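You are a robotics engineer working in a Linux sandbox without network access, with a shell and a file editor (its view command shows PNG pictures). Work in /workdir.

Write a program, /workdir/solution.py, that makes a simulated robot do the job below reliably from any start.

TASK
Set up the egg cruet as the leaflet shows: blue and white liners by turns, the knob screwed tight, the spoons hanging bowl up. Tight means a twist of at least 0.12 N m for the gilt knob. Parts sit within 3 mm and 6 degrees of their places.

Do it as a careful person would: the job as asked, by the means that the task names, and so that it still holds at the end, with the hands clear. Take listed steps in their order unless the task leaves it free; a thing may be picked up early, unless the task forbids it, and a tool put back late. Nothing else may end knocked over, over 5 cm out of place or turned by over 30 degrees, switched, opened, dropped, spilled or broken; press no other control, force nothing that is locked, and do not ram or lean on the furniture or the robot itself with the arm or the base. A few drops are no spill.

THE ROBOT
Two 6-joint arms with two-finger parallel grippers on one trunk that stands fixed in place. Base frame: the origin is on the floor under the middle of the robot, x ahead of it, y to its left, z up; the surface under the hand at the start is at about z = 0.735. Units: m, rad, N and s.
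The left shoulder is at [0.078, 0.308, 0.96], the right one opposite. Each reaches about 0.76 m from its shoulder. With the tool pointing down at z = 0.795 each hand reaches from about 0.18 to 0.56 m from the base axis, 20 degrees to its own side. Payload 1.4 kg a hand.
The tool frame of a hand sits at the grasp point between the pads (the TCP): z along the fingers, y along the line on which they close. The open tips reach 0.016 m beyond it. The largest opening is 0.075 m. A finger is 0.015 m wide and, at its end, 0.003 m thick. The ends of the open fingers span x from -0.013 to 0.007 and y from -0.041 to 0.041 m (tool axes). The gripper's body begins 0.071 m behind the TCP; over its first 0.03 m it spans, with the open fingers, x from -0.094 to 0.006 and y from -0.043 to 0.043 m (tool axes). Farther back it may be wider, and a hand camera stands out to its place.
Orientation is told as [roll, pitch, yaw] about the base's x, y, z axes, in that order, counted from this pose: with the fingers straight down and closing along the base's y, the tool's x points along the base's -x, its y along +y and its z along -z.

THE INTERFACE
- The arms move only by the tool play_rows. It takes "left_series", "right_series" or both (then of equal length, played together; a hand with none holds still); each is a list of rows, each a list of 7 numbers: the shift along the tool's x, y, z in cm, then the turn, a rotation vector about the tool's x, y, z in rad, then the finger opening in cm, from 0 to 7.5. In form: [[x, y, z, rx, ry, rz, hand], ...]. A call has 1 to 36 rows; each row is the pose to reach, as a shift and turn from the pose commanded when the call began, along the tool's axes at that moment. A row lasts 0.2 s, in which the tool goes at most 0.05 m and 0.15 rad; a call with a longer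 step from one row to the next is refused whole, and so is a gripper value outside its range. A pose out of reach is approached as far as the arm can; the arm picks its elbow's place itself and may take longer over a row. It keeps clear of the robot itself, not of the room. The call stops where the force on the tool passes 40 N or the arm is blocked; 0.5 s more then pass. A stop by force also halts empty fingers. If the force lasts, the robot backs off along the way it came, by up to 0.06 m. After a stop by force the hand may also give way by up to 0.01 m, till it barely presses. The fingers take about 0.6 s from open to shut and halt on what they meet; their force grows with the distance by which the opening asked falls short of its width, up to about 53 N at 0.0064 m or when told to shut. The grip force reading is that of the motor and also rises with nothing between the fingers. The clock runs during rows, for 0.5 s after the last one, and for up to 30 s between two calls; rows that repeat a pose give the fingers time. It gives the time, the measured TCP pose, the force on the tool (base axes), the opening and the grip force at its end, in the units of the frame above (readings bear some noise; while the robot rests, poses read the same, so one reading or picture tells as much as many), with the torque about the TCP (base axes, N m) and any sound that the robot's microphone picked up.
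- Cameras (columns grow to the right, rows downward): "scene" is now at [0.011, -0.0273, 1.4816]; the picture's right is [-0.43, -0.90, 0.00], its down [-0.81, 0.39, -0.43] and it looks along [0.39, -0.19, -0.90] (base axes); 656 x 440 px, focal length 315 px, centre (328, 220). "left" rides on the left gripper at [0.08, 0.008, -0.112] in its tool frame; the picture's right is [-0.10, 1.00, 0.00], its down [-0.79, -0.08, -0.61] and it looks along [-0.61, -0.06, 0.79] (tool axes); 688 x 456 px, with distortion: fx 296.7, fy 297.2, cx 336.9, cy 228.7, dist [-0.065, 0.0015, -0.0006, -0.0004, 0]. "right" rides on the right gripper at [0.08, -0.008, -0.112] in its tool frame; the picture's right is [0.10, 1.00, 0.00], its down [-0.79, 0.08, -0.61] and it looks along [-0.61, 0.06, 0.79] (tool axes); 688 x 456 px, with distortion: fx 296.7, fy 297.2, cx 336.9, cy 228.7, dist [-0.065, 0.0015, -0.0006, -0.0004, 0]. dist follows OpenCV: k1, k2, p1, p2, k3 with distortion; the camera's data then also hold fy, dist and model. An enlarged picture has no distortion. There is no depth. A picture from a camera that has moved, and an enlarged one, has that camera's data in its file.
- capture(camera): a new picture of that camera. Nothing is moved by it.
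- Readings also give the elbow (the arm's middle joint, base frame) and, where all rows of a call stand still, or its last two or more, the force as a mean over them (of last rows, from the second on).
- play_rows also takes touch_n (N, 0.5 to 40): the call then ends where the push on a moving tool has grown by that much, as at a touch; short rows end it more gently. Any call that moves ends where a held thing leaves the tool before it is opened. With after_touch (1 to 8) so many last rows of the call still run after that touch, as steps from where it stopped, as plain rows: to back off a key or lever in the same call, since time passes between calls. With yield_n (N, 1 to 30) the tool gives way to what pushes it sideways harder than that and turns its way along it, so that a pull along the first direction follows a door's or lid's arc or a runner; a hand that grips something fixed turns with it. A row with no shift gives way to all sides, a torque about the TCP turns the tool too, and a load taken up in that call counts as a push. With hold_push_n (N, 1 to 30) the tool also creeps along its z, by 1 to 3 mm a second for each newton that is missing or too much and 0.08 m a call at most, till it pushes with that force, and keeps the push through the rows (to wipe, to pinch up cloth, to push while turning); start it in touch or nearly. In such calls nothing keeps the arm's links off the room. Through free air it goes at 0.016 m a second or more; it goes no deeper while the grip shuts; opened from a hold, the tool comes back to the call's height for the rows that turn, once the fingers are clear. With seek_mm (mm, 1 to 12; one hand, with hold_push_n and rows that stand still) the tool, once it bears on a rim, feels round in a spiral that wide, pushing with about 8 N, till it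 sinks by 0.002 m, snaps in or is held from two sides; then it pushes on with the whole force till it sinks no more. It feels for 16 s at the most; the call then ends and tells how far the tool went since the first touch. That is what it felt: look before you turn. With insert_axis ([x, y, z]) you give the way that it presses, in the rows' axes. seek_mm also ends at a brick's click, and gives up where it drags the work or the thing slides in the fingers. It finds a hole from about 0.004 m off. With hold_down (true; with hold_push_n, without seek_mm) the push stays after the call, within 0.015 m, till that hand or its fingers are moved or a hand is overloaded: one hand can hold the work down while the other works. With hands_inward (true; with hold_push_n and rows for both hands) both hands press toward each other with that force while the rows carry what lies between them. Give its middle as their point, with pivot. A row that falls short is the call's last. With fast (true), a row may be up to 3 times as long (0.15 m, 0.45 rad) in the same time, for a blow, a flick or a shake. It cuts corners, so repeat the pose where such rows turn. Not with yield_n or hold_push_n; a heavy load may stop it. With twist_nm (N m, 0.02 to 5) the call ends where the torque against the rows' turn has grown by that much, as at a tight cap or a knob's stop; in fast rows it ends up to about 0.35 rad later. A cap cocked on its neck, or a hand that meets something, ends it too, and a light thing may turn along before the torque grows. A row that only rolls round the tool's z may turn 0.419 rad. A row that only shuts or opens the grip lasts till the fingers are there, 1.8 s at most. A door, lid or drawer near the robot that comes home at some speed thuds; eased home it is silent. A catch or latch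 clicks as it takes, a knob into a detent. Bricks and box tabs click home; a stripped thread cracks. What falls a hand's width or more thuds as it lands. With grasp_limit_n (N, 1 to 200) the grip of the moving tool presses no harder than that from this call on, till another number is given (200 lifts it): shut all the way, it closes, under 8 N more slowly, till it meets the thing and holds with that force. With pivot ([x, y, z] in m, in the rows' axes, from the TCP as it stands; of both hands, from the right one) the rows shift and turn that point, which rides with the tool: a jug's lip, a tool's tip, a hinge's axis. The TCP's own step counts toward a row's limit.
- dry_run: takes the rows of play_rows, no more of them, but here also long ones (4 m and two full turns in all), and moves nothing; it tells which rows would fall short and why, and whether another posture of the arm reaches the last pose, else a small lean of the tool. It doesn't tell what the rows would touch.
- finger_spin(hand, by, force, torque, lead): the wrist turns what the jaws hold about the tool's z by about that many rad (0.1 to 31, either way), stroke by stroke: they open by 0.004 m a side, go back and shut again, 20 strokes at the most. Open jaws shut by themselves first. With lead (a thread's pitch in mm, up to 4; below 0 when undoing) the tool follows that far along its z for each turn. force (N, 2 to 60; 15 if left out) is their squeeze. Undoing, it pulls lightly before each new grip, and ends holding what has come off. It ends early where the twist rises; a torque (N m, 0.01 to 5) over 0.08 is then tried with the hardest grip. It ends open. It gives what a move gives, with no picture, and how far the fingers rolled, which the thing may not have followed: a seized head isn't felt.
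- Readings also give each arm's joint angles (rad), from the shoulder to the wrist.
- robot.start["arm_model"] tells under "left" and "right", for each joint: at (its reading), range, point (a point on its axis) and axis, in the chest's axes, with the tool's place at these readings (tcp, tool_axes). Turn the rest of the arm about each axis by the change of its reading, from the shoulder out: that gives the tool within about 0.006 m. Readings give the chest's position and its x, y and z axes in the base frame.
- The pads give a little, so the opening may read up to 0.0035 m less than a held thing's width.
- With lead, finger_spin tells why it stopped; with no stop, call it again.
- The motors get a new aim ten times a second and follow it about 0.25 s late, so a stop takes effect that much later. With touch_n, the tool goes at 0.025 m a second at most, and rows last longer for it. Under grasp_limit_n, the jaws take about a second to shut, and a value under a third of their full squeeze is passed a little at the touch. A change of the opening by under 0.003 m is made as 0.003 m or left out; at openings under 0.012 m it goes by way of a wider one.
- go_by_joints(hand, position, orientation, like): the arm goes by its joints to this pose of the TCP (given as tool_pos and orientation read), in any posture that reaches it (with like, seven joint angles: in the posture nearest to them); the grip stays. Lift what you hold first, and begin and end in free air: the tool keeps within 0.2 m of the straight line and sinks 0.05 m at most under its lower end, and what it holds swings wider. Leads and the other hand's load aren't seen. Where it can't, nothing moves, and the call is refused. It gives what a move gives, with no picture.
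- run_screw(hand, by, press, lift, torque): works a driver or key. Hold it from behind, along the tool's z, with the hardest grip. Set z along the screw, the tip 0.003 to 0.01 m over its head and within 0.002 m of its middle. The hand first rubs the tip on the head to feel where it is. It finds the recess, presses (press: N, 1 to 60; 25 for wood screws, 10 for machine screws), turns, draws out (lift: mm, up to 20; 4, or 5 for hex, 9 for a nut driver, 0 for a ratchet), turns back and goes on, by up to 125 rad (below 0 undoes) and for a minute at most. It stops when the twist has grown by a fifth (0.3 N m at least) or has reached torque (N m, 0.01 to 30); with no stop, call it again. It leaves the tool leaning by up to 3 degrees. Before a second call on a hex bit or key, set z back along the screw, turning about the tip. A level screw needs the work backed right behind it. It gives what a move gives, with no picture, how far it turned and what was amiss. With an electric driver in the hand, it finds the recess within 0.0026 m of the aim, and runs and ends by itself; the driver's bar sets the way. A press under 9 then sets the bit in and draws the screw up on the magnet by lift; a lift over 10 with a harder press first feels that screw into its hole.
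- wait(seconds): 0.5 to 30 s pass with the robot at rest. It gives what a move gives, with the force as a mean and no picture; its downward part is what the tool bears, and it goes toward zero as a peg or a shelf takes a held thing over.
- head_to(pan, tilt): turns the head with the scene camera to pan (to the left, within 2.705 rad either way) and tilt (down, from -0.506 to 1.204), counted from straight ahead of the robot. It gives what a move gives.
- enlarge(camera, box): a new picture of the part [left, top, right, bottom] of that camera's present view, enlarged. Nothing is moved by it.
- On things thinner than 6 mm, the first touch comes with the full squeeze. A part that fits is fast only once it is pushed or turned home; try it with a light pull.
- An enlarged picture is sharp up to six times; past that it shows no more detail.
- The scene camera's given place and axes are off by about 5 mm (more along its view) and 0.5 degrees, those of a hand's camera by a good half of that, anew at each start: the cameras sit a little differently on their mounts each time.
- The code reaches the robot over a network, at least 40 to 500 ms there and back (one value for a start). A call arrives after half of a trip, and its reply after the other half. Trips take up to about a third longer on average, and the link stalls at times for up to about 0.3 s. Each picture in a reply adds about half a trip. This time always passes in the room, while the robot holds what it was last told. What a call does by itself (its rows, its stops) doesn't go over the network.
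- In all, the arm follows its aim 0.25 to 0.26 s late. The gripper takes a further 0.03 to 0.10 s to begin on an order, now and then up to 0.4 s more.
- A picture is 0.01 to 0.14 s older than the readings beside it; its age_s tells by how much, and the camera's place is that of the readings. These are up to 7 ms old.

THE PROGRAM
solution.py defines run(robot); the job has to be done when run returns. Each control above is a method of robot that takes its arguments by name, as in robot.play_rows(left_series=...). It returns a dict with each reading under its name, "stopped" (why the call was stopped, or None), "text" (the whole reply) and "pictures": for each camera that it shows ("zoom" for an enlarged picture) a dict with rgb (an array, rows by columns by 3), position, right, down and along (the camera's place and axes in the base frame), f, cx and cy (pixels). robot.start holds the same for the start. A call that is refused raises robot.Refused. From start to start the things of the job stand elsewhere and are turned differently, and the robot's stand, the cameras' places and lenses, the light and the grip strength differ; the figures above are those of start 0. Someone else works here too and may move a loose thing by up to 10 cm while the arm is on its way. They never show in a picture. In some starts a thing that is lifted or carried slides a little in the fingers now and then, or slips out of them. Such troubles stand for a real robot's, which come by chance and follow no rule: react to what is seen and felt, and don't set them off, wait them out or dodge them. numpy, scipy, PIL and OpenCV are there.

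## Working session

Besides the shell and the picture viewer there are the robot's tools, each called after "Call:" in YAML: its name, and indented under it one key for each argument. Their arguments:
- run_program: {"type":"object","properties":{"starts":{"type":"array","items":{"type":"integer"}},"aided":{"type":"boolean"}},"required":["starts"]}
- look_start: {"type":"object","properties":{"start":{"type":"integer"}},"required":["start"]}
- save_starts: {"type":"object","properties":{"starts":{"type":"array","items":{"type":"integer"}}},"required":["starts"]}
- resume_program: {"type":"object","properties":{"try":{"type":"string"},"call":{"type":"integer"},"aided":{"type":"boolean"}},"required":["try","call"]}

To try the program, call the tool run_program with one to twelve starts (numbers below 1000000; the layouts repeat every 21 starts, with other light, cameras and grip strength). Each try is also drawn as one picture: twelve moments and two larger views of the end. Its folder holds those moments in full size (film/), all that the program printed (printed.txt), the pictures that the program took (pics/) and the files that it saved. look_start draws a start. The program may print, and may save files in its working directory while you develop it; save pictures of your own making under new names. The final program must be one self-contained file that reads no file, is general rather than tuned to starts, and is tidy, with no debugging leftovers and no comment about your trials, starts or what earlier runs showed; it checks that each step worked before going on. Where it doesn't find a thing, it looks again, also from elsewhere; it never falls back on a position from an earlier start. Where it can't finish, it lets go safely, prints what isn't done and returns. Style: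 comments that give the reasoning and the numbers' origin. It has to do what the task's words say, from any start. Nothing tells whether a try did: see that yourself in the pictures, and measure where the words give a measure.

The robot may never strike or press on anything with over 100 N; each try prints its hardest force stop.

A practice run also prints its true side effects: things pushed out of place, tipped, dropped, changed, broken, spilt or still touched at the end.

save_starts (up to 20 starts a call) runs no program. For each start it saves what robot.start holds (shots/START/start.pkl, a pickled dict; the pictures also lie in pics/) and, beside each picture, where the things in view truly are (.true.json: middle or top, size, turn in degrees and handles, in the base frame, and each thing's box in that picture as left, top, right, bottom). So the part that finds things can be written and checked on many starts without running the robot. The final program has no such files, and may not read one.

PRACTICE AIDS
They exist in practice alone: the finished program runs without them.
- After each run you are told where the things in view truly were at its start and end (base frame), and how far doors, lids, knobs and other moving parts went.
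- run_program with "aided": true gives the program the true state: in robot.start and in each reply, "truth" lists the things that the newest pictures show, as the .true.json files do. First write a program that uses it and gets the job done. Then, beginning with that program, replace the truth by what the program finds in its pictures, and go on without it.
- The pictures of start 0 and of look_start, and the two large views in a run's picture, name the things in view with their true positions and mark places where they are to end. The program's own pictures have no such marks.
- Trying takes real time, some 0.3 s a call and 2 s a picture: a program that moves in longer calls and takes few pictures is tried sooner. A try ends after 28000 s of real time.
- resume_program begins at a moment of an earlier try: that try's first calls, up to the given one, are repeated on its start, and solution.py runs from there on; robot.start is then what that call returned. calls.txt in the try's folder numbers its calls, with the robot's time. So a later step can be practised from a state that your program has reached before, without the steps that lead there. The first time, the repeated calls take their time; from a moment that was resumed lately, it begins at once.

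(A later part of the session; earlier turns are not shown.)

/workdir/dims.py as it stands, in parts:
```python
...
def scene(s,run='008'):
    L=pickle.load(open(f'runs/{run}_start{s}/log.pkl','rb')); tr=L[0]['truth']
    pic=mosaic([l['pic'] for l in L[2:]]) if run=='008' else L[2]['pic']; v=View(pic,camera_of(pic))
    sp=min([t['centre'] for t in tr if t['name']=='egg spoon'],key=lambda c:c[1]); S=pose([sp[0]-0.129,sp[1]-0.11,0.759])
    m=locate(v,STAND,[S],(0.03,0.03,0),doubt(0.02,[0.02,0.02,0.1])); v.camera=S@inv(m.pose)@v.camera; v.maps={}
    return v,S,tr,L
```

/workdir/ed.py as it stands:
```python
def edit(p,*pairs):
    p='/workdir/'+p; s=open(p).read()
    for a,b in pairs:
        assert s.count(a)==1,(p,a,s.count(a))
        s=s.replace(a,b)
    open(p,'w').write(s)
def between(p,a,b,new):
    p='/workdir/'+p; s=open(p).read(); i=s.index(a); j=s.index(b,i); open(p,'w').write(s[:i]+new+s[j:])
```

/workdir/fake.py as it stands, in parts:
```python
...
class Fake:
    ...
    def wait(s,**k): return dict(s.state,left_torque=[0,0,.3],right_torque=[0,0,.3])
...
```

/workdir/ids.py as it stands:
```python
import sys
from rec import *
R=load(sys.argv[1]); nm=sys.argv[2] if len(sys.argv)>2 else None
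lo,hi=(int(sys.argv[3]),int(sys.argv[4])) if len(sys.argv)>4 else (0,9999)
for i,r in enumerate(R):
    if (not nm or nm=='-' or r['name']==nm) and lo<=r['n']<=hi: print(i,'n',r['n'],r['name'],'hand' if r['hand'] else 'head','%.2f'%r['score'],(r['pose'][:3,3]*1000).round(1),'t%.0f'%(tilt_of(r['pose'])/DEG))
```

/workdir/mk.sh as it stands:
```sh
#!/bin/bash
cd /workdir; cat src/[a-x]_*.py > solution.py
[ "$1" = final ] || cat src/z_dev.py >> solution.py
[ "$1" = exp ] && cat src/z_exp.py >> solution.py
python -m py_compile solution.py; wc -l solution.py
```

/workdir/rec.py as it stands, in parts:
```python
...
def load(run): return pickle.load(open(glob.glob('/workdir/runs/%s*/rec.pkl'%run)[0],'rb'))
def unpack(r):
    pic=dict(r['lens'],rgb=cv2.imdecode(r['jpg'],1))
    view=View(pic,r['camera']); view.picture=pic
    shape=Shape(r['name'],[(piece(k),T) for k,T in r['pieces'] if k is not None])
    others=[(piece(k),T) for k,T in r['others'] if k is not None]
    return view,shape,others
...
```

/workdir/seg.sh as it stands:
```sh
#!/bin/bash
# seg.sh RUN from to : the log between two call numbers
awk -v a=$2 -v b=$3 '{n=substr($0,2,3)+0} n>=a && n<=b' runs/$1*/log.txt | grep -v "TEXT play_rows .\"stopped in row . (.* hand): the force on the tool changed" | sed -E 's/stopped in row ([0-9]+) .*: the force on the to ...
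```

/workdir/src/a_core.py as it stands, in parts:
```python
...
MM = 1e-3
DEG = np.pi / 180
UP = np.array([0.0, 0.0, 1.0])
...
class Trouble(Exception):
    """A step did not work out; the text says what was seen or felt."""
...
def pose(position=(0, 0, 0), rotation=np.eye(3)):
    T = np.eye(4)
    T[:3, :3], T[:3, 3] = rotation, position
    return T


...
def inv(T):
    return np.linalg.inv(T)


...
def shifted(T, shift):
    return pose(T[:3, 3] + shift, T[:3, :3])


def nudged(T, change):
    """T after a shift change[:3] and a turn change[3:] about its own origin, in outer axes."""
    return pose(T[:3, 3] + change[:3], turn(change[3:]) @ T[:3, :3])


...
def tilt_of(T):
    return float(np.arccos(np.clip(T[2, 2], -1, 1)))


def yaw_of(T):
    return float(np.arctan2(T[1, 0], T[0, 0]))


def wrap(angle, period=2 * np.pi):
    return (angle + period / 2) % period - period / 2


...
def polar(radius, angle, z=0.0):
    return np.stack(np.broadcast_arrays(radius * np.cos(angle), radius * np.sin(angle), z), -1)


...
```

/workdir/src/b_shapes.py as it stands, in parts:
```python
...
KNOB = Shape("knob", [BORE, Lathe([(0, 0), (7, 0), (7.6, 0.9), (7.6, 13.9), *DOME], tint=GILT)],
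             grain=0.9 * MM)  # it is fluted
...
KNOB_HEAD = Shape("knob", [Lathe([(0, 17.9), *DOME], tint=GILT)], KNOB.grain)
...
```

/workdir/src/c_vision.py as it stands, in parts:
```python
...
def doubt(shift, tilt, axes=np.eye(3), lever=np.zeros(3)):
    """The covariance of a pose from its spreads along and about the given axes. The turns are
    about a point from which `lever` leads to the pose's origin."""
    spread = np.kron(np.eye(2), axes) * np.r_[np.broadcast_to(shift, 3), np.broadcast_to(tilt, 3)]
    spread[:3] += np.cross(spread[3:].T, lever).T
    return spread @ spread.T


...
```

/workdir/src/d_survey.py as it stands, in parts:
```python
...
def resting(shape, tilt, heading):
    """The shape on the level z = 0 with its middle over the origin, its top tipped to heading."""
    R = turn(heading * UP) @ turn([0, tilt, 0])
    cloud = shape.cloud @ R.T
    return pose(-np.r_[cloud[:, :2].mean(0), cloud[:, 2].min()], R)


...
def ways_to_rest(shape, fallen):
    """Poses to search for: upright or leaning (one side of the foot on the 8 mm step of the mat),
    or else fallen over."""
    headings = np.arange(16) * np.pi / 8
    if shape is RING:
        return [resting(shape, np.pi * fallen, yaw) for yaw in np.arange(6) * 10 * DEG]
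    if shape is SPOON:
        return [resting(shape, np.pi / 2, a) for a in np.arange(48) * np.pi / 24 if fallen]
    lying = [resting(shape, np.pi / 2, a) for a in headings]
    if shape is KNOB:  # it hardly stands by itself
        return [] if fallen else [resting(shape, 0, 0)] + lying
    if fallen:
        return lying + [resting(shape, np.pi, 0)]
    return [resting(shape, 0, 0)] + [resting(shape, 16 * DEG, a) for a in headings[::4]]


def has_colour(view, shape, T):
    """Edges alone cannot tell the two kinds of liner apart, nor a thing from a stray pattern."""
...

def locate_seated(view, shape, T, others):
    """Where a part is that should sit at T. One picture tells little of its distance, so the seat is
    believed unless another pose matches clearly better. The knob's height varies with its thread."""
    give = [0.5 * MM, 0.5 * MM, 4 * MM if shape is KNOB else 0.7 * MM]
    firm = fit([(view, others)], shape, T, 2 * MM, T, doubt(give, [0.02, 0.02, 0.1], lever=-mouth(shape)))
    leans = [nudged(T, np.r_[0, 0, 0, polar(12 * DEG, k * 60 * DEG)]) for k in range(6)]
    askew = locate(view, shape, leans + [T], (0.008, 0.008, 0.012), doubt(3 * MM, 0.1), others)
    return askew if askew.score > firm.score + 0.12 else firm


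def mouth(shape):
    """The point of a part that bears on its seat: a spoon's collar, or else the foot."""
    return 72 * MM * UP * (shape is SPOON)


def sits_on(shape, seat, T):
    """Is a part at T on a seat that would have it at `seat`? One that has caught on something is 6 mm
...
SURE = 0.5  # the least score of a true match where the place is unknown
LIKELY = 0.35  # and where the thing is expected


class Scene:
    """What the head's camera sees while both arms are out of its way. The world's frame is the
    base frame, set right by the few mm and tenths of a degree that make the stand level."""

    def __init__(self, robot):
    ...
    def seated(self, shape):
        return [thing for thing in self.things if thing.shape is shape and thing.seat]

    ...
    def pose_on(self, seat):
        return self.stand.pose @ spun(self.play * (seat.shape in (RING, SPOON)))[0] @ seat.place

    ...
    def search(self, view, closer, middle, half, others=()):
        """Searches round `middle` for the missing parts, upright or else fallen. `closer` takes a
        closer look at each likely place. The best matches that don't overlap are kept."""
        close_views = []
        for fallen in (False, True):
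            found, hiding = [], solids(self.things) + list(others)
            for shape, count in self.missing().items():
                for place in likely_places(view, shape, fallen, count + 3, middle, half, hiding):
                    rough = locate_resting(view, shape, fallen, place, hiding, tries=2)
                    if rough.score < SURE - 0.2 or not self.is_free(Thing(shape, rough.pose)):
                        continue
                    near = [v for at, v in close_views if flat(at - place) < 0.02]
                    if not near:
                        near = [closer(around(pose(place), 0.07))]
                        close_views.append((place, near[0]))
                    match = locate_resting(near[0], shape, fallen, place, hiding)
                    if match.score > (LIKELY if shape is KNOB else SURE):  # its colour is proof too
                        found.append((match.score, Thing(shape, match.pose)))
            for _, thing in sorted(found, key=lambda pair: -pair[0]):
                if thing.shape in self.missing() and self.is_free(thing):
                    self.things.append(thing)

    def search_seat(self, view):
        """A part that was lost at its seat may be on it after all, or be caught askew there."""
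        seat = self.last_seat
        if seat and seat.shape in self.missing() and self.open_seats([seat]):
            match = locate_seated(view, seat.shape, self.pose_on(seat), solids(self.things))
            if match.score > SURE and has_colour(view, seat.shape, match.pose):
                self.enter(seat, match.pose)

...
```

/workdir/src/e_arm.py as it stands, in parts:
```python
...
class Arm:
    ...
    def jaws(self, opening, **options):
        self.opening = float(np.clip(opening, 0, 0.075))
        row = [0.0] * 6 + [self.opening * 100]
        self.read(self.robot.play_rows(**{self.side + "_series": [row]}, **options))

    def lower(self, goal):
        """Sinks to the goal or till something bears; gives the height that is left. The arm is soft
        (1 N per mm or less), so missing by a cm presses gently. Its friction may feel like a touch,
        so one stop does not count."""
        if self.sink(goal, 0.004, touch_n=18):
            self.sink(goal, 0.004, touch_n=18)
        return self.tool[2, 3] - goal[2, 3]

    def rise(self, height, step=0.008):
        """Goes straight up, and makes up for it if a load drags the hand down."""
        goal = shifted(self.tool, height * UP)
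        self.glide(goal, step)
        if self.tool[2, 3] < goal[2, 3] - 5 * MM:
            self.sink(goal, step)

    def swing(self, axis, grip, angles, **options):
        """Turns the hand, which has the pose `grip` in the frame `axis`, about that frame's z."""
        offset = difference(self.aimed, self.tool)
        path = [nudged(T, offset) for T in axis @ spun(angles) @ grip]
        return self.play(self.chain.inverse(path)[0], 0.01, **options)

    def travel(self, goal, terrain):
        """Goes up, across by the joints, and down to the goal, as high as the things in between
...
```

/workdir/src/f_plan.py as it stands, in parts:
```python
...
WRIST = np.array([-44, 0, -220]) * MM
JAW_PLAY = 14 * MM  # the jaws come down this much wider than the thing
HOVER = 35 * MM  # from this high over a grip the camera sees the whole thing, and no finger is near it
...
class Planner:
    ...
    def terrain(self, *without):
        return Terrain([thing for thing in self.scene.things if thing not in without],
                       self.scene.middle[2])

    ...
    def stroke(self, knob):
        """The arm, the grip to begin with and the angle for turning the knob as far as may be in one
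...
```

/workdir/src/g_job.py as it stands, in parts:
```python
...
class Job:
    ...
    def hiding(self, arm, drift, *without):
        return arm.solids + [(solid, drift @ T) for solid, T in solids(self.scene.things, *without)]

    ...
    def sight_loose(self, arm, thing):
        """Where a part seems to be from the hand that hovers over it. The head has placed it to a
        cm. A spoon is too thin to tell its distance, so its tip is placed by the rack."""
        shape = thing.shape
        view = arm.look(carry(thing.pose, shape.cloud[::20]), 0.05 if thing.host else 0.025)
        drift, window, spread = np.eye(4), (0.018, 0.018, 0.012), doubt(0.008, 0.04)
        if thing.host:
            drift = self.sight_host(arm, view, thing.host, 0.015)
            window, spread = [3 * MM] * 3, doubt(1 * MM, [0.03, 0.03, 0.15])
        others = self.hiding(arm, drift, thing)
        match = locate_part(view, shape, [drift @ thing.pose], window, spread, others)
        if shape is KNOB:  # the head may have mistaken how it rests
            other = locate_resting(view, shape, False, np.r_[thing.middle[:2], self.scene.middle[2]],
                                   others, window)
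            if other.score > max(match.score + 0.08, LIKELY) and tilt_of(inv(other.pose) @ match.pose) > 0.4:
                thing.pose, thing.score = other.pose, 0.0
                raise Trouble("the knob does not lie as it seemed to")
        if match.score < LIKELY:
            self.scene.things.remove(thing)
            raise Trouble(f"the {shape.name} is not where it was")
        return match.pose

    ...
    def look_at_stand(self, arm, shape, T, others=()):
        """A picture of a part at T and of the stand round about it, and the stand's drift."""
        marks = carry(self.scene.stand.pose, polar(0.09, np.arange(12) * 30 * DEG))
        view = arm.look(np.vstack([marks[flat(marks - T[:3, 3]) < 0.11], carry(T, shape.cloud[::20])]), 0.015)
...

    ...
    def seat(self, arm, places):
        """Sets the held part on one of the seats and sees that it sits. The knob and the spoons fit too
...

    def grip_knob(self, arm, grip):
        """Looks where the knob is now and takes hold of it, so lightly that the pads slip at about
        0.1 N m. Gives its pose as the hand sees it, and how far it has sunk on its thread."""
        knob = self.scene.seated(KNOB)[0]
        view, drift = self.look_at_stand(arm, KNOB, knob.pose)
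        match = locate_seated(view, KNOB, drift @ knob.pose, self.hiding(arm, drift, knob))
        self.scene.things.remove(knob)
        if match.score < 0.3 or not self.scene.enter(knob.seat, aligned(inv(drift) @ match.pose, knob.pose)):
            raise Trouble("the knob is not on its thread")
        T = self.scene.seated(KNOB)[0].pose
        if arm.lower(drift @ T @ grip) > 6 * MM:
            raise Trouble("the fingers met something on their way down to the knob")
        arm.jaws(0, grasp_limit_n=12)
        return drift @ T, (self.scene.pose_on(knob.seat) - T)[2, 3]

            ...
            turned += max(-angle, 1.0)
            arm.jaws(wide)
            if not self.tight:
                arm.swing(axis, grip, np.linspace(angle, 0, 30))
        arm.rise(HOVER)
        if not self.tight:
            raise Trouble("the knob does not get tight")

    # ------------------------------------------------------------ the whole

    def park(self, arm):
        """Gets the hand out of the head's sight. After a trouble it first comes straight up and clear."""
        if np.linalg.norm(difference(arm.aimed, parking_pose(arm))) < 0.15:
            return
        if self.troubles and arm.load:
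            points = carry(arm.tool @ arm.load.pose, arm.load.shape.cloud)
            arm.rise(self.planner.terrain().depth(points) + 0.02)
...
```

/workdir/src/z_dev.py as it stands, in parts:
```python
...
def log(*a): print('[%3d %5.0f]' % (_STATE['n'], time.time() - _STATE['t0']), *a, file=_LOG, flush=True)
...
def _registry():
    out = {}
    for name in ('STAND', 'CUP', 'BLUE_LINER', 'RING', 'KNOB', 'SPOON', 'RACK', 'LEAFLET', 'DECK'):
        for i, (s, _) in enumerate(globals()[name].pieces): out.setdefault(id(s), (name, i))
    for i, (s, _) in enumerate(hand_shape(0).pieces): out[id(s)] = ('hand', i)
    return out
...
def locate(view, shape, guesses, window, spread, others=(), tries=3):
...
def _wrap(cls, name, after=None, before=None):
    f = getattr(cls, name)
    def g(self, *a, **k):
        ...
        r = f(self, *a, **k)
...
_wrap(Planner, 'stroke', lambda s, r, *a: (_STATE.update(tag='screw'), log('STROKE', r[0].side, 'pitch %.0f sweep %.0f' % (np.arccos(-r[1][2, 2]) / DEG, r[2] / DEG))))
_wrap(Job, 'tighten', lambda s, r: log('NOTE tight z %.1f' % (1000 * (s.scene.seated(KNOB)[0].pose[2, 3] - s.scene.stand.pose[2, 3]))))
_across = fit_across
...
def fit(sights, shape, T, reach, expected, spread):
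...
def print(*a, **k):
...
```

```bash
cd /workdir && python - <<'EOF'
from ed import *
edit('src/d_survey.py',('''    if shape is KNOB:  # it hardly stands by itself
        return [] if fallen else [resting(shape, 0, 0)] + lying
''','''    if shape is KNOB:  # it hardly stands by itself; it lies on its head, or on head and stem
        lying += [resting(shape, 73 * DEG, a) for a in headings]
        return [] if fallen else [resting(shape, 0, 0)] + lying
'''))
between('src/d_survey.py','def locate_seated','def mouth','''def locate_on_post(view, T, others):
    """The knob's head, which is on the post's axis, but the lower the farther it is screwed in."""
    return locate(view, KNOB_HEAD, [T], (0, 0, 0.008), doubt([0.5 * MM, 0.5 * MM, 6 * MM], 0.015), others)


def locate_seated(view, shape, T, others):
    """Where a part is that should sit at T. One picture tells little of its distance, so the seat is
    believed unless another pose matches clearly better."""
    if shape is KNOB:
        shape, margin, firm = KNOB_HEAD, 0.25, locate_on_post(view, T, others)
    else:
        give = doubt([0.5 * MM, 0.5 * MM, 0.7 * MM], [0.02, 0.02, 0.1], lever=-mouth(shape))
        margin, firm = 0.12, fit([(view, others)], shape, T, 2 * MM, T, give)
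    leans = [nudged(T, np.r_[0, 0, 0, polar(12 * DEG, k * 60 * DEG)]) for k in range(6)]
    askew = locate(view, shape, leans + [T], (0.008, 0.008, 0.012), doubt(3 * MM, 0.1), others)
    return askew if askew.score > firm.score + margin else firm


''')
edit('src/d_survey.py',('''                    if match.score > (LIKELY if shape is KNOB else SURE):  # its colour is proof too
''','''                    if match.score > SURE:
'''))
between('src/g_job.py','    def grip_knob','    # ------------------------------------------------------------ the whole','''    def grip_knob(self, arm, knob, grip):
        """Looks how high the knob is now and takes hold of it, so lightly that the pads slip at little
        over 0.1 N m. Gives its pose as the hand sees it."""
        view, drift = self.look_at_stand(arm, KNOB, knob.pose)
        match = locate_on_post(view, drift @ knob.pose, self.hiding(arm, drift, knob))
        if match.score > LIKELY:
            knob.pose = shifted(knob.pose, (inv(drift) @ match.pose - knob.pose)[2, 3] * UP)
        if arm.lower(drift @ knob.pose @ grip) > 6 * MM:
            raise Trouble("the fingers met something on their way down to the knob")
        arm.jaws(0, grasp_limit_n=12)
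        if arm.width < 0.7 * KNOB_WIDTH:
            self.scene.things.remove(knob)
            raise Trouble("the knob is not on the post")
        return drift @ knob.pose

    def draw_tight(self, arm, axis, grip):
        """Turns on in steps of 7 degrees; the grip limits the twist by slipping, and gets firmer only
        while that is too small. 0.12 N m are asked for. The joints' friction adds up to 0.07 to the
        reading and now and then more, so two readings in a row have to show enough."""
        squeeze, enough = 22, 0
        for k in range(6):
            arm.jaws(0, grasp_limit_n=squeeze)
            arm.swing(axis, grip, -7 * DEG * (k + np.array([0.5, 1])))
            twist = self.robot.wait(seconds=1)[arm.side + "_torque"][2]
            enough = enough + 1 if twist > 0.19 else 0
            if enough == 2:
                return True
            squeeze += 5 * (0.08 < twist < 0.24)
        return False

    def tighten(self):
        """Runs the knob down its six turns (6 mm) of thread, stroke by stroke, and draws it tight where
        the twist rises. Higher up such a rise is the wrist's friction or a crossed thread."""
        knob = self.scene.seated(KNOB)[0]
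        arm, grip, sweep = self.planner.stroke(knob)
        arm.opening = KNOB_WIDTH + JAW_PLAY
        arm.travel(shifted(knob.pose @ grip, HOVER * UP), self.planner.terrain())
        met, turned, depths = False, 0.0, []
        while turned < 9 * 2 * np.pi and not self.tight:
            axis = self.grip_knob(arm, knob, grip)
            depths.append((self.scene.pose_on(knob.seat) - knob.pose)[2, 3])
            if np.median(depths[-3:]) > 3 * MM and (met or turned > 7 * 2 * np.pi):
                met, self.tight = False, self.draw_tight(arm, axis, grip)
            else:
                met = bool(arm.swing(axis, grip, np.linspace(0, -sweep, 30), twist_nm=0.1))
            angle = wrap(yaw_of(inv(axis) @ arm.tool @ inv(grip)) + np.pi / 2) - np.pi / 2
            turned += max(-angle, 1.0)
            arm.jaws(KNOB_WIDTH + JAW_PLAY)
            if not self.tight:
                arm.swing(axis, grip, np.linspace(angle, 0, 30))
        arm.rise(HOVER)
        if not self.tight:
            raise Trouble("the knob does not get tight")

''')
edit('src/g_job.py',('''            if other.score > max(match.score + 0.08, LIKELY) and tilt_of(inv(other.pose) @ match.pose) > 0.4:
                thing.pose, thing.score = other.pose, 0.0
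                raise Trouble("the knob does not lie as it seemed to")
''','''            match = other if other.score > max(match.score + 0.08, SURE) else match
            if match is other and tilt_of(inv(other.pose) @ thing.pose) > 25 * DEG:
                thing.pose, thing.score = other.pose, 0.0
                raise Trouble("the knob does not lie as it seemed to")
'''))
edit('src/f_plan.py',('''JAW_PLAY = 14 * MM''','''KNOB_WIDTH = 27 * MM  # across its head
JAW_PLAY = 14 * MM'''))
edit('src/z_dev.py',("'KNOB', 'SPOON',","'KNOB', 'KNOB_HEAD', 'SPOON',"),('''_wrap(Job, 'tighten',''','''_wrap(Job, 'grip_knob', lambda s, r, arm, knob, grip: log('  knob z %.1f' % (1000 * (knob.pose[2, 3] - s.scene.stand.pose[2, 3]))))
_wrap(Job, 'tighten','''))
EOF
cat > t18.py <<'EOF'
from dev import *
import rec
out=[]
for run in ('022_start12','022_start14','023_start12','023_start14','023_start3','023_start4'):
    R=rec.load(run)
    for i,r in enumerate(R):
        if r['name']=='knob' and len(r['guesses'])==7 and (r['tag']=='seat' or not r['hand']):
            v,_,ot=rec.unpack(r); ot=[o for o in ot if o[0] is not None]; T=r['guesses'][-1]
            f=locate_on_post(v,T,ot); m=locate_seated(v,KNOB,T,ot)
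            print(run,i,r['n'],'hand' if r['hand'] else 'head','firm %.2f z%.1f'%(f.score,(f.pose-T)[2,3]*1000),'chosen %.2f'%m.score,sits_on(KNOB,T,m.pose),has_colour(v,KNOB,m.pose))
EOF
python t18.py; python t13.py
```

```text
022_start12 70 131 hand firm 0.56 z0.0 chosen 0.56 True True
022_start14 68 135 hand firm 0.65 z-0.4 chosen 0.65 True True
022_start14 76 157 hand firm 0.62 z0.9 chosen 0.62 True True
023_start12 87 136 head firm 0.01 z4.4 chosen 0.01 False False
023_start12 113 161 hand firm 0.65 z-0.1 chosen 0.65 True True
023_start12 139 201 hand firm 0.61 z-0.3 chosen 0.61 True True
023_start12 159 255 head firm 0.66 z-0.1 chosen 0.66 True True
023_start12 183 314 head firm 0.01 z-5.2 chosen 0.01 True False
023_start12 265 354 head firm 0.02 z-4.2 chosen 0.02 True False
023_start14 98 138 hand firm 0.67 z-0.2 chosen 0.67 True True
023_start14 118 185 head firm 0.03 z7.2 chosen 0.03 False False
023_start14 166 227 hand firm 0.60 z0.0 chosen 0.60 True True
023_start14 173 246 head firm 0.58 z1.0 chosen 0.58 True True
023_start14 221 309 head firm 0.02 z6.9 chosen 0.02 False False
023_start14 250 335 hand firm 0.58 z-0.2 chosen 0.58 True True
023_start14 287 402 head firm 0.02 z7.5 chosen 0.02 False False
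023_start14 300 413 head firm 0.02 z1.2 chosen 0.02 True False
023_start14 315 431 head firm 0.02 z-1.9 chosen 0.02 True False
023_start14 389 502 hand firm 0.59 z-0.1 chosen 0.59 True True
023_start14 414 550 head firm 0.03 z7.4 chosen 0.03 False False
023_start14 443 578 hand firm 0.60 z-0.4 chosen 0.60 True True
023_start14 453 602 head firm 0.53 z0.6 chosen 0.53 True True
023_start14 587 645 head firm 0.55 z0.4 chosen 0.55 True True
023_start14 604 677 head firm 0.03 z-0.9 chosen 0.03 True False
023_start14 633 705 hand firm 0.55 z-0.3 chosen 0.55 True True
023_start14 659 777 head firm 0.56 z-2.0 chosen 0.56 True True
023_start14 724 805 head firm 0.56 z-2.6 chosen 0.56 True True
023_start3 109 147 hand firm 0.70 z0.0 chosen 0.70 True True
023_start3 138 202 head firm 0.02 z8.0 chosen 0.02 False False
023_start3 148 214 head firm 0.03 z7.2 chosen 0.03 False False
023_start3 158 226 head firm 0.03 z7.6 chosen 0.03 False False
023_start3 168 238 head firm 0.02 z8.1 chosen 0.02 False False
023_start3 178 250 head firm 0.03 z7.8 chosen 0.03 False False
023_start3 188 262 head firm 0.02 z8.0 chosen 0.02 False False
023_start3 200 281 head firm 0.02 z7.3 chosen 0.02 False False
023_start3 226 307 hand firm 0.51 z-0.1 chosen 0.51 True True
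023_start3 275 403 head firm 0.00 z-6.0 chosen 0.00 True False
023_start3 292 417 head firm 0.00 z3.2 chosen 0.00 True False
023_start3 308 430 head firm 0.01 z-3.4 chosen 0.01 True False
023_start3 324 443 head firm 0.01 z-7.8 chosen 0.01 True False
023_start3 340 456 head firm 0.01 z-6.2 chosen 0.01 True False
023_start3 438 498 head firm 0.00 z-5.3 chosen 0.00 True False
023_start3 451 510 head firm 0.01 z8.8 chosen 0.01 False False
023_start3 464 522 head firm 0.01 z7.2 chosen 0.01 False False
023_start4 80 120 hand firm 0.50 z0.4 chosen 0.50 True True
023_start4 101 167 head firm 0.03 z7.5 chosen 0.03 False False
023_start4 111 177 head firm 0.02 z7.5 chosen 0.02 False False
023_start4 121 187 head firm 0.02 z7.9 chosen 0.02 False False
023_start4 131 197 head firm 0.02 z8.1 chosen 0.02 False False
023_start4 141 207 head firm 0.03 z7.6 chosen 0.03 False False
023_start4 151 217 head firm 0.03 z7.5 chosen 0.03 False False
023_start4 161 227 head firm 0.03 z8.0 chosen 0.03 False False
023_start4 171 237 head firm 0.02 z7.9 chosen 0.02 False False
0 022_start3 False was 0.56 up 0.59 lying 0.60 t85 z749 [0.09 0.1  0.11] vis 1.00 0.6s
1 022_start3 True was 0.23 up 0.44 lying 0.76 t94 z758 [0.11 0.11 0.12] vis 1.00 0.7s
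2 022_start4 False was 0.61 up 0.53 lying 0.41 t70 z778 [0.09 0.1  0.11] vis 1.00 0.6s
3 022_start4 True was 0.03 up 0.08 lying 0.27 t67 z750 [-0.01 -0.01 -0.01] vis 1.00 0.7s
4 022_start4 True was 0.62 up 0.46 lying 0.62 t80 z756 [0.05 0.06 0.07] vis 0.47 0.6s
5 022_start4 True was 0.44 up 0.60 lying 0.74 t76 z755 [0.08 0.1  0.11] vis 0.44 0.6s
6 022_start4 True was 0.33 up 0.56 lying 0.46 t89 z764 [0.09 0.1  0.11] vis 0.48 0.6s
7 022_start4 True was 0.56 up 0.54 lying 0.72 t73 z755 [0.1  0.1  0.11] vis 0.44 0.6s
8 022_start4 True was 0.42 up 0.57 lying 0.55 t74 z766 [0.02 0.06 0.09] vis 0.48 0.6s
9 022_start12 False was 0.38 up 0.41 lying 0.51 t75 z752 [0.09 0.1  0.11] vis 1.00 0.6s
10 022_start12 True was 0.46 up 0.47 lying 0.54 t69 z771 [0.09 0.1  0.11] vis 1.00 0.7s
11 022_start12 False was 0.80 up 0.32 lying 0.60 t86 z755 [0.1  0.11 0.11] vis 1.00 0.7s
12 022_start12 True was 0.57 up 0.63 lying 0.91 t79 z770 [0.1  0.11 0.11] vis 1.00 0.6s
13 022_start14 False was 0.67 up 0.39 lying 0.66 t93 z750 [0.09 0.1  0.11] vis 1.00 0.5s
14 022_start14 True was 0.42 up 0.47 lying 0.65 t92 z755 [0.09 0.11 0.12] vis 1.00 0.7s
15 022_start14 True was 0.40 up 0.38 lying 0.58 t94 z772 [0.1  0.11 0.12] vis 0.78 0.4s
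16 022_start14 False was 0.73 up 0.39 lying 0.59 t93 z763 [0.1  0.11 0.11] vis 1.00 0.7s
17 019_start3 False was 0.55 up 0.36 lying 0.60 t94 z766 [0.09 0.11 0.11] vis 1.00 0.6s
18 019_start3 True was 0.56 up 0.57 lying 0.84 t86 z762 [0.11 0.11 0.12] vis 1.00 0.7s
19 019_start3 False was 0.68 up 0.56 lying 0.77 t91 z766 [0.1  0.11 0.11] vis 1.00 0.6s
20 019_start3 True was 0.50 up 0.54 lying 0.88 t79 z763 [0.11 0.12 0.12] vis 1.00 0.6s
21 019_start4 False was 0.69 up 0.59 lying 0.53 t66 z776 [0.08 0.1  0.11] vis 1.00 0.6s
22 019_start4 False was 0.47 up 0.57 lying 0.51 t65 z773 [0.08 0.1  0.11] vis 1.00 0.6s
23 019_start4 True was 0.49 up 0.68 lying 0.49 t60 z783 [0.08 0.1  0.11] vis 1.00 0.7s
24 017_start4 False was 0.71 up 0.58 lying 0.38 t70 z774 [0.08 0.1  0.11] vis 1.00 0.5s
25 017_start4 True was 0.53 up 0.68 lying 0.42 t70 z783 [0.08 0.1  0.11] vis 1.00 0.7s
```

```bash
cd /workdir && python - <<'EOF'
from ed import *
edit('src/d_survey.py',('''                    if match.score > SURE:
''','''                    if match.score > least_score(shape):
'''),('''            if match.score > SURE and has_colour''','''            if match.score > least_score(seat.shape) and has_colour'''),('''LIKELY = 0.35  # and where the thing is expected
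''','''LIKELY = 0.35  # and where the thing is expected


def least_score(shape):
    """The knob's outline is soft, but its colour is proof too."""
    return LIKELY if shape is KNOB else SURE
'''))
EOF
./seg.sh 023_start4 68 94; python ids.py 023_start4 ring 68 130
```

```text
68 stand [ 422.3 -205.2 765. ] t0.0 y-0
68 SURVEY missing {} new 
68 TAKE ring right cost 0.45 [ 628.9 -475.5 746.5] t6.6 y51 turn -60 pitch 35 -> [ 422.3 -205.2 850. ] t0.0 y-0 seat
69 travel r err [-0.7 0.9 2.4] [0.3 0.1 0.2] F [0.5, 0.2, -0.3] w 42.2 
70 #47 ring 0.79 [1.5 0.4 2.1] [-0.2 -0. 0. ]
70 #48 ring 0.79 [-0. -0. 0.] [-0. -0. -0.]
71 sink r err [ 0.4 -1.6 -2.2] [-0.5 -0.1 -0.4] F [4.1, -1.1, 0.1] w 42.2 
72 sink r err [-0.9 1.3 -2.2] [0.3 0.1 0. ] F [-0.7, 0.6, 0.5] w 42.2 
72 LEFT -2.2
73 jaws w 28.6 f 38.9 F [1.4, -1.1, 0.1]
75 sink r err [2. 0.7 4.9] [-0.1 -0.1 -0.1] F [-2.2, 0.5, -2.2] w 28.6 
75 rise r err [-4.9 1.6 -7.2] [ 0.4 1.6 -0.1] F [-2.2, 0.5, -2.2] w 28.6 
76 travel r err [-5.1 -3.7 -5.4] [-0.4 1.4 -0.2] F [0.5, 0.1, 0.4] w 28.6 
77 #49 stand 0.86 [ 4. 1.8 -0.5] [-0.1 0.2 0.1]
77 #50 ring 0.74 [ 0.3 -0.1 -0.1] [ 0. -0.2 0.7]
77 #51 ring 0.73 [-0. 0. 0.] [0. 0. 0.]
77 HELD [ 0.3 -0.1 -0.1] [-0. -0.2 0.7] firm 0.72
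78 sink r err [-1.7 1.4 -2.4] [-0. 0.6 0.3] F [-1.5, -0.3, -0.7] w 28.6 
79 #52 stand 0.86 [ 4.3 1.8 -0.1] [-0.1 0.3 0. ]
79 #53 ring 0.74 [ 0.1 -0. -0. ] [-0. -0. 0.]
79 #54 ring 0.74 [-0. 0. 0.] [0. 0. 0.]
79 HELD [ 0.1 -0. -0. ] [-0. -0. 0.] firm 0.74
80 sink r err [0.5 0.7 1.4] [0.1 0. 0. ] F [0.8, 0.1, -0.7] w 28.6 
81 sink r err [-0.3 0.6 -0.9] [-0.3 -0.4 -0.2] F [-0.4, -1.5, -0.3] w 28.6 
81 LINED [-0.2 0.5 20.2] [-0.3 -0.4 -0.2] target [ 4.7 1.9 -0.1] [-0.1 0.3 0. ]
82 sink r err [ 0.4 -0.7 0.8] [0.1 0. 0. ] F [0.2, 0.0, 0.3] w 28.2 
82 LEFT 0.8
83 jaws w 42.2 f 0.0 F [0.4, 1.0, 0.9]
84 rise r err [-0.4 0.1 -1.2] [0. 0.1 0.1] F [-3.3, -0.9, -1.7] w 42.2 
85 #55 stand 0.78 [4. 1.2 0.1] [-0.2 0.6 -0.2]
85 #56 ring 0.72 [-1.3 -0.2 0.1] [12.2 -0. 4.8]
85 play 4.7
85 ENTER ring ok [-1.1 -0.1 -0.1] [-0.2 -0.7 60. ] firm 0.71 play 4.7
86 travel r err [1. 1.6 2. ] [-0.3 0.1 0.1] F [0.2, -0.9, 1.1] w 42.2 
90 stand [ 422.3 -205.2 765. ] t0.0 y-0
90 SURVEY missing {} new 
94 stand [ 422.3 -205.2 765. ] t0.0 y-0
94 SURVEY missing {} new 
94 TAKE knob right cost 0.12 [ 537.3 -534.3 746.2] t2.3 y0 turn -30 pitch 20 -> [ 422.3 -205.2 862. ] t0.0 y-0 seat
47 n 70 ring hand 0.79 [ 630.4 -475.   748.6] t7
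48 n 70 ring hand 0.79 [ 630.4 -475.   748.6] t7
50 n 77 ring hand 0.74 [ 417.1 -209.1  878.7] t1
51 n 77 ring hand 0.73 [ 417.1 -209.1  878.8] t1
53 n 79 ring hand 0.74 [ 424.9 -201.9  873.5] t1
54 n 79 ring hand 0.74 [ 424.9 -201.9  873.5] t1
56 n 85 ring hand 0.72 [ 425.8 -203.8  850.2] t0
64 n 104 ring hand 0.75 [ 424.3 -203.7  849.8] t0
65 n 104 ring hand 0.77 [ 424.3 -203.7  849.8] t0
67 n 106 ring hand 0.72 [ 422.3 -205.3  852.1] t1
68 n 106 ring hand 0.73 [ 422.3 -205.2  852.1] t1
72 n 110 ring hand 0.82 [ 424.9 -204.5  849.8] t0
73 n 110 ring hand 0.82 [ 424.9 -204.5  849.9] t0
75 n 112 ring hand 0.73 [ 422.4 -205.1  852.1] t1
76 n 112 ring hand 0.74 [ 422.4 -205.1  852.1] t1
```

```bash
cd /workdir && ./mk.sh && timeout 550 python fake.py 3 | tail -5; ./mk.sh exp
```

```text
1997 solution.py
Trying again: the knob does not get tight.
Not finished: the knob does not get tight.
Not in place: 6 x spoon
The knob is not screwed tight.
3 12909
2000 solution.py
```

```bash
cd /workdir && cat fake.py
```

```text
"""Kinematic stand-in for the robot: exercises planning and travel without pictures."""
import sys,os,types
os.chdir('/tmp')
src=open('/workdir/solution.py').read()
M=types.ModuleType('sol'); exec(compile(src,'/workdir/solution.py','exec'),M.__dict__)
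os.chdir('/workdir')
import numpy as np,pickle,json,glob
from scipy.spatial.transform import Rotation
from vis import *
pose,turn,UP,DEG=M.pose,M.turn,M.UP,M.DEG
def layout(s,scene):
    tr=json.load(open(glob.glob(f'shots/{s}/pics/*scene.true.json')[0]))['things']
    for f in glob.glob(f'shots/{s}/pics/*.true.json'):
        for t in json.load(open(f))['things']:
            if not any(np.allclose(t['centre'],u['centre']) for u in tr): tr.append(t)
    try: tr=pickle.load(open(f'runs/008_start{s}/log.pkl','rb'))[0]['truth']
    except: pass
    sp=min([t['centre'] for t in tr if t['name']=='egg spoon'],key=lambda c:c[1]); S=pose([sp[0]-0.129,sp[1]-0.11,0.759])
    scene.stand=M.Thing(M.STAND,S); scene.rack=M.Thing(M.RACK,pose([sp[0],sp[1]+0.125,0.743])); scene.middle=S[:3,3]+M.MAT*UP
    scene.things+=[scene.stand,scene.rack]+[M.Thing(M.SPOON,scene.rack.pose@p,scene.rack) for p in M.SLOT_PLACES]
    for t in tr:
        sh={'silver':M.CUP,'blue':M.BLUE_LINER,'white':M.WHITE_LINER,'spoon':M.RING}.get(t['name'].split()[0])
        if sh: scene.things.append(M.Thing(sh,pose([*t['centre'][:2],t['foot_top_z'][0]+(0.005 if t['tilt'] else 0)],turn((t['yaw']+30)*DEG*UP))))
    scene.things.append(M.Thing(M.KNOB,M.shifted(M.resting(M.KNOB,np.pi/2,s*50*DEG),scene.middle+[0.2,-0.12,0])))
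    for sh,n in scene.missing().items():
        for _ in range(n): scene.things.append(M.Thing(sh,pose(scene.free_spots(1)[0])))
class Fake:
    class Refused(Exception): pass
    def __init__(s,k):
        s.start=pickle.load(open(f'shots/{k}/start.pkl','rb')); s.state={a:b for a,b in s.start.items() if a!='pictures'}; s.state.update(stopped=None,text='')
        s.T={h:pose(s.start[h+'_tool_pos'],rpy2R(s.start[h+'_orientation'])) for h in ('left','right')}; s.width=0.045; s.rows=0; s.strokes=0
    def play_rows(s,**k):
        for h in ('left','right'):
            if h+'_series' in k:
                rows=np.array(k[h+'_series']); assert len(rows)<=36 and rows[:,6].max()<=7.5 and rows[:,6].min()>=0
                full=np.vstack([np.zeros(7),rows]); s.rows+=len(rows)
                assert np.linalg.norm(np.diff(full[:,:3],axis=0),axis=1).max()<=5,'step'
                r=Rotation.from_rotvec(full[:,3:6]); assert (r[:-1].inv()*r[1:]).magnitude().max()<=0.15,'turn'
                s.T[h]=s.T[h]@pose(rows[-1,:3]/100,turn(rows[-1,3:6]))
                s.state[h+'_tool_pos']=s.T[h][:3,3].copy(); s.state[h+'_orientation']=Rotation.from_matrix(s.T[h][:3,:3]@R0).as_euler('xyz')
                s.state[h+'_grip_width']=rows[-1,6]/100 if rows[-1,6]>0 else s.width
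        s.strokes=s.strokes+('twist_nm' in k)
        return dict(s.state,stopped='twist' if 'twist_nm' in k and s.strokes>3 else None)
    def wait(s,**k): return dict(s.state,left_torque=[0,0,.3],right_torque=[0,0,.3])
    def __getattr__(s,n): return lambda **k: dict(s.state)
class FV:
    def __init__(s,c): s.camera=c
    def scan(s,shape,T,shifts,*a): return -np.linalg.norm(shifts,axis=1)
def go(k):
    r=Fake(k); M._STATE['firm']=0.9
    M.locate=lambda view,shape,guesses,window,spread,others=(),tries=3: M.Match(guesses[len(guesses)//2],0.9,spread*0.01)
    M.fit=lambda sights,shape,T,reach,expected,spread: M.Match(T,0.9,spread*0.01)
    M.fit_across=lambda a,b,shape,T,spread: M.Match(T,0.9,spread*0.01); M.locate_resting=lambda *a,**k: M.Match(np.eye(4),0,None)
    M.Arm.look=lambda s,*a,**k: FV(s.tool@s.mount)
    M.Scene.find_fixtures=lambda s:layout(k,s); M.Scene.survey=lambda s:None
    take,put=M.Job.take,M.Job.put_down
    def tk(s,plan,*a,**k):
        r.width=M.HANDLING[plan.thing.shape].widths[0]
        if plan.thing.shape is M.SPOON and abs(plan.grip[0,1])>0.7: r.width=0.0044
        return take(s,plan,*a,**k)
    def pd(s,arm,places=()):
        sh=arm.load.shape; put(s,arm,places); s.scene.things.append(M.Thing(sh,places[0].pose))
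    M.Job.take,M.Job.put_down=tk,pd; M.run(r); M.Job.take,M.Job.put_down=take,put
    return r
if __name__=='__main__':
    for k in sys.argv[1:]: print(k,go(int(k)).rows)
```

Call:
run_program:
  starts: [3,4,12,14]

```text
start 3: the program ran to its end; ended at 1416 s after 776 calls; force stops 0; side effects: none; picture: runs/024_start3/film.png
truly, at the start (base frame, m): silver egg cup middle [0.444, 0.102, 0.764], turned 15.0 degrees; blue china liner middle [0.324, 0.109, 0.76], turned 127.0 degrees; silver egg cup middle [0.548, -0.102, 0.764], turned 166.0 degrees; white china liner middle [0.284, 0.229, 0.76], turned 112.0 degrees; silver egg cup middle [0.577, 0.302, 0.76], turned -148.0 degrees; blue china liner middle [0.426, 0.264, 0.76], turned -15.0 degrees; silver egg cup middle [0.262, -0.201, 0.764], turned -27.0 degrees; white china liner middle [0.369, -0.242, 0.76], turned 139.0 degrees; silver egg cup middle [0.35, 0.337, 0.764], turned 80.0 degrees; blue china liner middle [0.375, -0.305, 0.76], turned -90.0 degrees; silver egg cup middle [0.285, -0.311, 0.764], turned 125.0 degrees; white china liner middle [0.375, -0.387, 0.76], turned -90.0 degrees; spoon ring middle [0.545, -0.219, 0.752], turned -5.0 degrees; egg spoon middle [0.499, 0.057, 0.798], turned -90.0 degrees; egg spoon middle [0.499, 0.107, 0.798], turned -90.0 degrees; egg spoon middle [0.499, 0.157, 0.798], turned -90.0 degrees
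truly, at the end (base frame, m): silver egg cup middle [0.444, 0.102, 0.764], turned 15.0 degrees; blue china liner middle [0.324, 0.109, 0.76], turned 127.0 degrees; silver egg cup middle [0.548, -0.102, 0.764], turned 165.0 degrees; white china liner middle [0.285, 0.228, 0.76], turned 114.0 degrees; silver egg cup middle [0.578, 0.302, 0.76], turned -148.0 degrees; blue china liner middle [0.426, 0.264, 0.76], turned -15.0 degrees; silver egg cup middle [0.262, -0.201, 0.764], turned -27.0 degrees; white china liner middle [0.369, -0.242, 0.76], turned 139.0 degrees; silver egg cup middle [0.35, 0.337, 0.764], turned 80.0 degrees; blue china liner middle [0.375, -0.305, 0.76], turned -90.0 degrees; silver egg cup middle [0.285, -0.311, 0.764], turned 124.0 degrees; white china liner middle [0.375, -0.387, 0.76], turned -90.0 degrees; spoon ring middle [0.37, -0.054, 0.852], turned 29.0 degrees; egg spoon middle [0.39, -0.089, 0.832], turned -65.0 degrees; egg spoon middle [0.349, -0.089, 0.832], turned -34.0 degrees; egg spoon middle [0.331, -0.053, 0.832], turned -74.0 degrees
Trying again: the knob is not where it was.
Trying again: the knob does not lie as it seemed to.
Trying again: the knob does not lie as it seemed to.
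Trying again: the knob does not lie as it seemed to.
Trying again: the knob can't be made out in the fingers.
Trying again: the spoon does not go onto its seat.
Trying again: the spoon does not sit as it should.
Trying again: the spoon does not go onto its seat.
Trying again: the left hand has no clear way.
Trying again: the left hand has no clear way.
Trying again: no hand can bring the spoon to its place.
Trying again: no hand can bring the spoon to its place.
Trying again: no hand can bring the spoon to its place.
Trying again: no hand can bring the spoon to its place.
Trying again: no hand can bring the spoon to its place.
Trying again: no hand can bring the spoon to its place.
Trying again: no hand can bring the spoon to its place.
lution.py", line 1755, in move_a_part
    plan = self.planner.next_move(seats, 0.3 * max(self.troubles - 1, 0))
  File "solution.py", line 1415, in next_move
    raise Trouble(f"no hand can bring the {best.thing.shape.name} to its place")
<run_path>.Trouble: no hand can bring the spoon to its place

start 4: the program ran to its end; ended at 1226 s after 631 calls; force stops 0; side effects: none; picture: runs/024_start4/film.png
truly, at the start (base frame, m): silver egg cup middle [0.335, -0.033, 0.764], turned -90.0 degrees; blue china liner middle [0.459, -0.011, 0.76], turned 91.0 degrees; silver egg cup middle [0.424, -0.369, 0.764], turned -65.0 degrees; white china liner middle [0.431, 0.092, 0.76], turned 55.0 degrees; silver egg cup middle [0.357, 0.079, 0.764], turned 155.0 degrees; blue china liner middle [0.486, 0.163, 0.76], turned -5.0 degrees; silver egg cup middle [0.406, -0.461, 0.764], turned 129.0 degrees; white china liner middle [0.507, -0.35, 0.76], turned 147.0 degrees; silver egg cup middle [0.361, 0.168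, 0.764], turned -31.0 degrees; blue china liner middle [0.485, -0.473, 0.76], turned 127.0 degrees; silver egg cup middle [0.335, -0.537, 0.764], turned -90.0 degrees; white china liner middle [0.425, -0.537, 0.76], turned -90.0 degrees; spoon ring middle [0.629, -0.471, 0.75], turned 22.0 degrees; egg spoon middle [0.549, -0.093, 0.798], turned -90.0 degrees; egg spoon middle [0.549, -0.043, 0.798], turned -90.0 degrees; egg spoon middle [0.549, 0.007, 0.798], turned -90.0 degrees
truly, at the end (base frame, m): silver egg cup middle [0.303, -0.04, 0.764], turned -87.0 degrees; blue china liner middle [0.426, -0.011, 0.76], turned 94.0 degrees; silver egg cup middle [0.409, -0.371, 0.764], turned -62.0 degrees; white china liner middle [0.393, 0.09, 0.76], turned 58.0 degrees; silver egg cup middle [0.32, 0.073, 0.764], turned 158.0 degrees; blue china liner middle [0.445, 0.164, 0.76], turned -2.0 degrees; silver egg cup middle [0.396, -0.463, 0.764], turned 132.0 degrees; white china liner middle [0.491, -0.347, 0.76], turned 150.0 degrees; silver egg cup middle [0.32, 0.162, 0.764], turned -28.0 degrees; blue china liner middle [0.475, -0.471, 0.76], turned 130.0 degrees; silver egg cup middle [0.329, -0.543, 0.764], turned -87.0 degrees; white china liner middle [0.419, -0.538, 0.76], turned -87.0 degrees; spoon ring middle [0.396, -0.205, 0.852], turned 36.0 degrees; egg spoon middle [0.371, -0.172, 0.832], turned -150.0 degrees; egg spoon middle [0.519, -0.037, 0.798], turned -98.0 degrees; egg spoon middle [0.517, 0.012, 0.798], turned -6.0 degrees
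Trying again: the spoon does not go onto its seat.
Trying again: the right hand can't make out the stand.
Trying again: the fingers met something on their way down to the spoon.
Trying again: the spoon is not between the fingers.
Trying again: the fingers met something on their way down to the spoon.
Trying again: the right hand can't make out the stand.
Trying again: no hand can bring the spoon to its place.
Trying again: no hand can bring the spoon to its place.
Trying again: no hand can bring the spoon to its place.
Trying again: no hand can bring the spoon to its place.
Trying again: no hand can bring the spoon to its place.
Trying again: no hand can bring the spoon to its place.
Trying again: no hand can bring the spoon to its place.
lution.py", line 1755, in move_a_part
    plan = self.planner.next_move(seats, 0.3 * max(self.troubles - 1, 0))
  File "solution.py", line 1415, in next_move
    raise Trouble(f"no hand can bring the {best.thing.shape.name} to its place")
<run_path>.Trouble: no hand can bring the spoon to its place

start 12: the program ran to its end; ended at 2587 s after 1056 calls; force stops 0; side effects: none; picture: runs/024_start12/film.png
truly, at the start (base frame, m): silver egg cup middle [0.292, 0.002, 0.764], turned -133.0 degrees; blue china liner middle [0.375, 0.07, 0.76], turned -128.0 degrees; silver egg cup middle [0.235, -0.323, 0.764], turned -90.0 degrees; white china liner middle [0.382, 0.141, 0.76], turned -14.0 degrees; silver egg cup middle [0.39, 0.0, 0.764], turned -18.0 degrees; blue china liner middle [0.239, 0.222, 0.76], turned -88.0 degrees; silver egg cup middle [0.495, -0.374, 0.764], turned 139.0 degrees; white china liner middle [0.308, -0.328, 0.76], turned -127.0 degrees; silver egg cup middle [0.205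, 0.132, 0.764], turned 176.0 degrees; blue china liner middle [0.325, -0.405, 0.76], turned -90.0 degrees; silver egg cup middle [0.201, -0.418, 0.764], turned -44.0 degrees; white china liner middle [0.325, -0.487, 0.76], turned -90.0 degrees; spoon ring middle [0.536, -0.199, 0.75], turned -111.0 degrees; egg spoon middle [0.449, -0.043, 0.798], turned -90.0 degrees; egg spoon middle [0.449, 0.007, 0.798], turned -90.0 degrees; egg spoon middle [0.449, 0.057, 0.798], turned -90.0 degrees
truly, at the end (base frame, m): silver egg cup middle [0.292, 0.002, 0.764], turned -133.0 degrees; blue china liner middle [0.375, 0.07, 0.76], turned -128.0 degrees; silver egg cup middle [0.235, -0.323, 0.764], turned -90.0 degrees; white china liner middle [0.382, 0.141, 0.76], turned -14.0 degrees; silver egg cup middle [0.39, 0.0, 0.764], turned -18.0 degrees; blue china liner middle [0.239, 0.222, 0.76], turned -88.0 degrees; silver egg cup middle [0.495, -0.374, 0.764], turned 139.0 degrees; white china liner middle [0.308, -0.328, 0.76], turned -127.0 degrees; silver egg cup middle [0.205, 0.132, 0.764], turned 176.0 degrees; blue china liner middle [0.325, -0.405, 0.76], turned -90.0 degrees; silver egg cup middle [0.201, -0.418, 0.764], turned -44.0 degrees; white china liner middle [0.325, -0.487, 0.76], turned -90.0 degrees; spoon ring middle [0.319, -0.153, 0.852], turned -94.0 degrees; egg spoon middle [0.268, -0.478, 0.748], turned 144.0 degrees; egg spoon middle [0.301, -0.118, 0.832], turned -152.0 degrees; egg spoon middle [0.297, -0.187, 0.832], turned -40.0 degrees
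Trying again: the knob does not lie as it seemed to.
Trying again: the knob can't be made out in the fingers.
Trying again: the knob can't be made out in the fingers.
Trying again: the knob can't be made out in the fingers.
Trying again: the fingers met something on their way down to the knob.
Trying again: the fingers met something on their way down to the knob.
Trying again: the knob is not between the fingers.
Trying again: the spoon does not sit as it should.
Trying again: the spoon does not go onto its seat.
Trying again: no spoon is to be seen.
Trying again: no spoon is to be seen.
Trying again: no spoon is to be seen.
Trying again: no spoon is to be seen.
Trying again: no spoon is to be seen.
Trying again: no spoon is to be seen.
Trying again: no spoon is to be seen.
^^^^^^^^^^^^^^^^^^^^^^^^^
  File "solution.py", line 1755, in move_a_part
    plan = self.planner.next_move(seats, 0.3 * max(self.troubles - 1, 0))
  File "solution.py", line 1409, in next_move
    raise NotFound(f"no {seats[0].shape.name} is to be seen")
<run_path>.NotFound: no spoon is to be seen

start 14: the program ran to its end; ended at 1084 s after 553 calls; force stops 0; side effects: none; picture: runs/024_start14/film.png
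truly, at the start (base frame, m): silver egg cup middle [0.385, 0.067, 0.764], turned -90.0 degrees; blue china liner middle [0.519, 0.094, 0.76], turned -52.0 degrees; silver egg cup middle [0.385, -0.273, 0.764], turned -90.0 degrees; white china liner middle [0.438, 0.161, 0.76], turned -131.0 degrees; silver egg cup middle [0.369, 0.128, 0.764], turned -93.0 degrees; blue china liner middle [0.552, 0.202, 0.76], turned -72.0 degrees; silver egg cup middle [0.385, -0.355, 0.764], turned -90.0 degrees; white china liner middle [0.52, -0.268, 0.76], turned 171.0 degrees; silver egg cup middle [0.372, 0.285, 0.764], turned -71.0 degrees; blue china liner middle [0.486, -0.35, 0.76], turned -60.0 degrees; silver egg cup middle [0.322, -0.437, 0.756], turned -107.0 degrees; white china liner middle [0.513, -0.422, 0.76], turned 150.0 degrees; spoon ring middle [0.623, -0.297, 0.752], turned 161.0 degrees; egg spoon middle [0.599, 0.007, 0.798], turned -90.0 degrees; egg spoon middle [0.599, 0.057, 0.798], turned -90.0 degrees; egg spoon middle [0.599, 0.107, 0.798], turned -90.0 degrees
truly, at the end (base frame, m): silver egg cup middle [0.385, 0.067, 0.764], turned -90.0 degrees; blue china liner middle [0.519, 0.094, 0.76], turned -52.0 degrees; silver egg cup middle [0.385, -0.273, 0.764], turned -90.0 degrees; white china liner middle [0.438, 0.161, 0.76], turned -131.0 degrees; silver egg cup middle [0.369, 0.128, 0.764], turned -93.0 degrees; blue china liner middle [0.552, 0.202, 0.76], turned -72.0 degrees; silver egg cup middle [0.385, -0.355, 0.764], turned -90.0 degrees; white china liner middle [0.52, -0.268, 0.76], turned 171.0 degrees; silver egg cup middle [0.372, 0.285, 0.764], turned -71.0 degrees; blue china liner middle [0.486, -0.35, 0.76], turned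 -60.0 degrees; silver egg cup middle [0.322, -0.437, 0.756], turned -107.0 degrees; white china liner middle [0.513, -0.422, 0.76], turned 150.0 degrees; spoon ring middle [0.471, -0.103, 0.852], turned -147.0 degrees; egg spoon middle [0.511, -0.1, 0.832], turned -83.0 degrees; egg spoon middle [0.494, -0.136, 0.832], turned 9.0 degrees; egg spoon middle [0.454, -0.138, 0.832], turned -29.0 degrees
```

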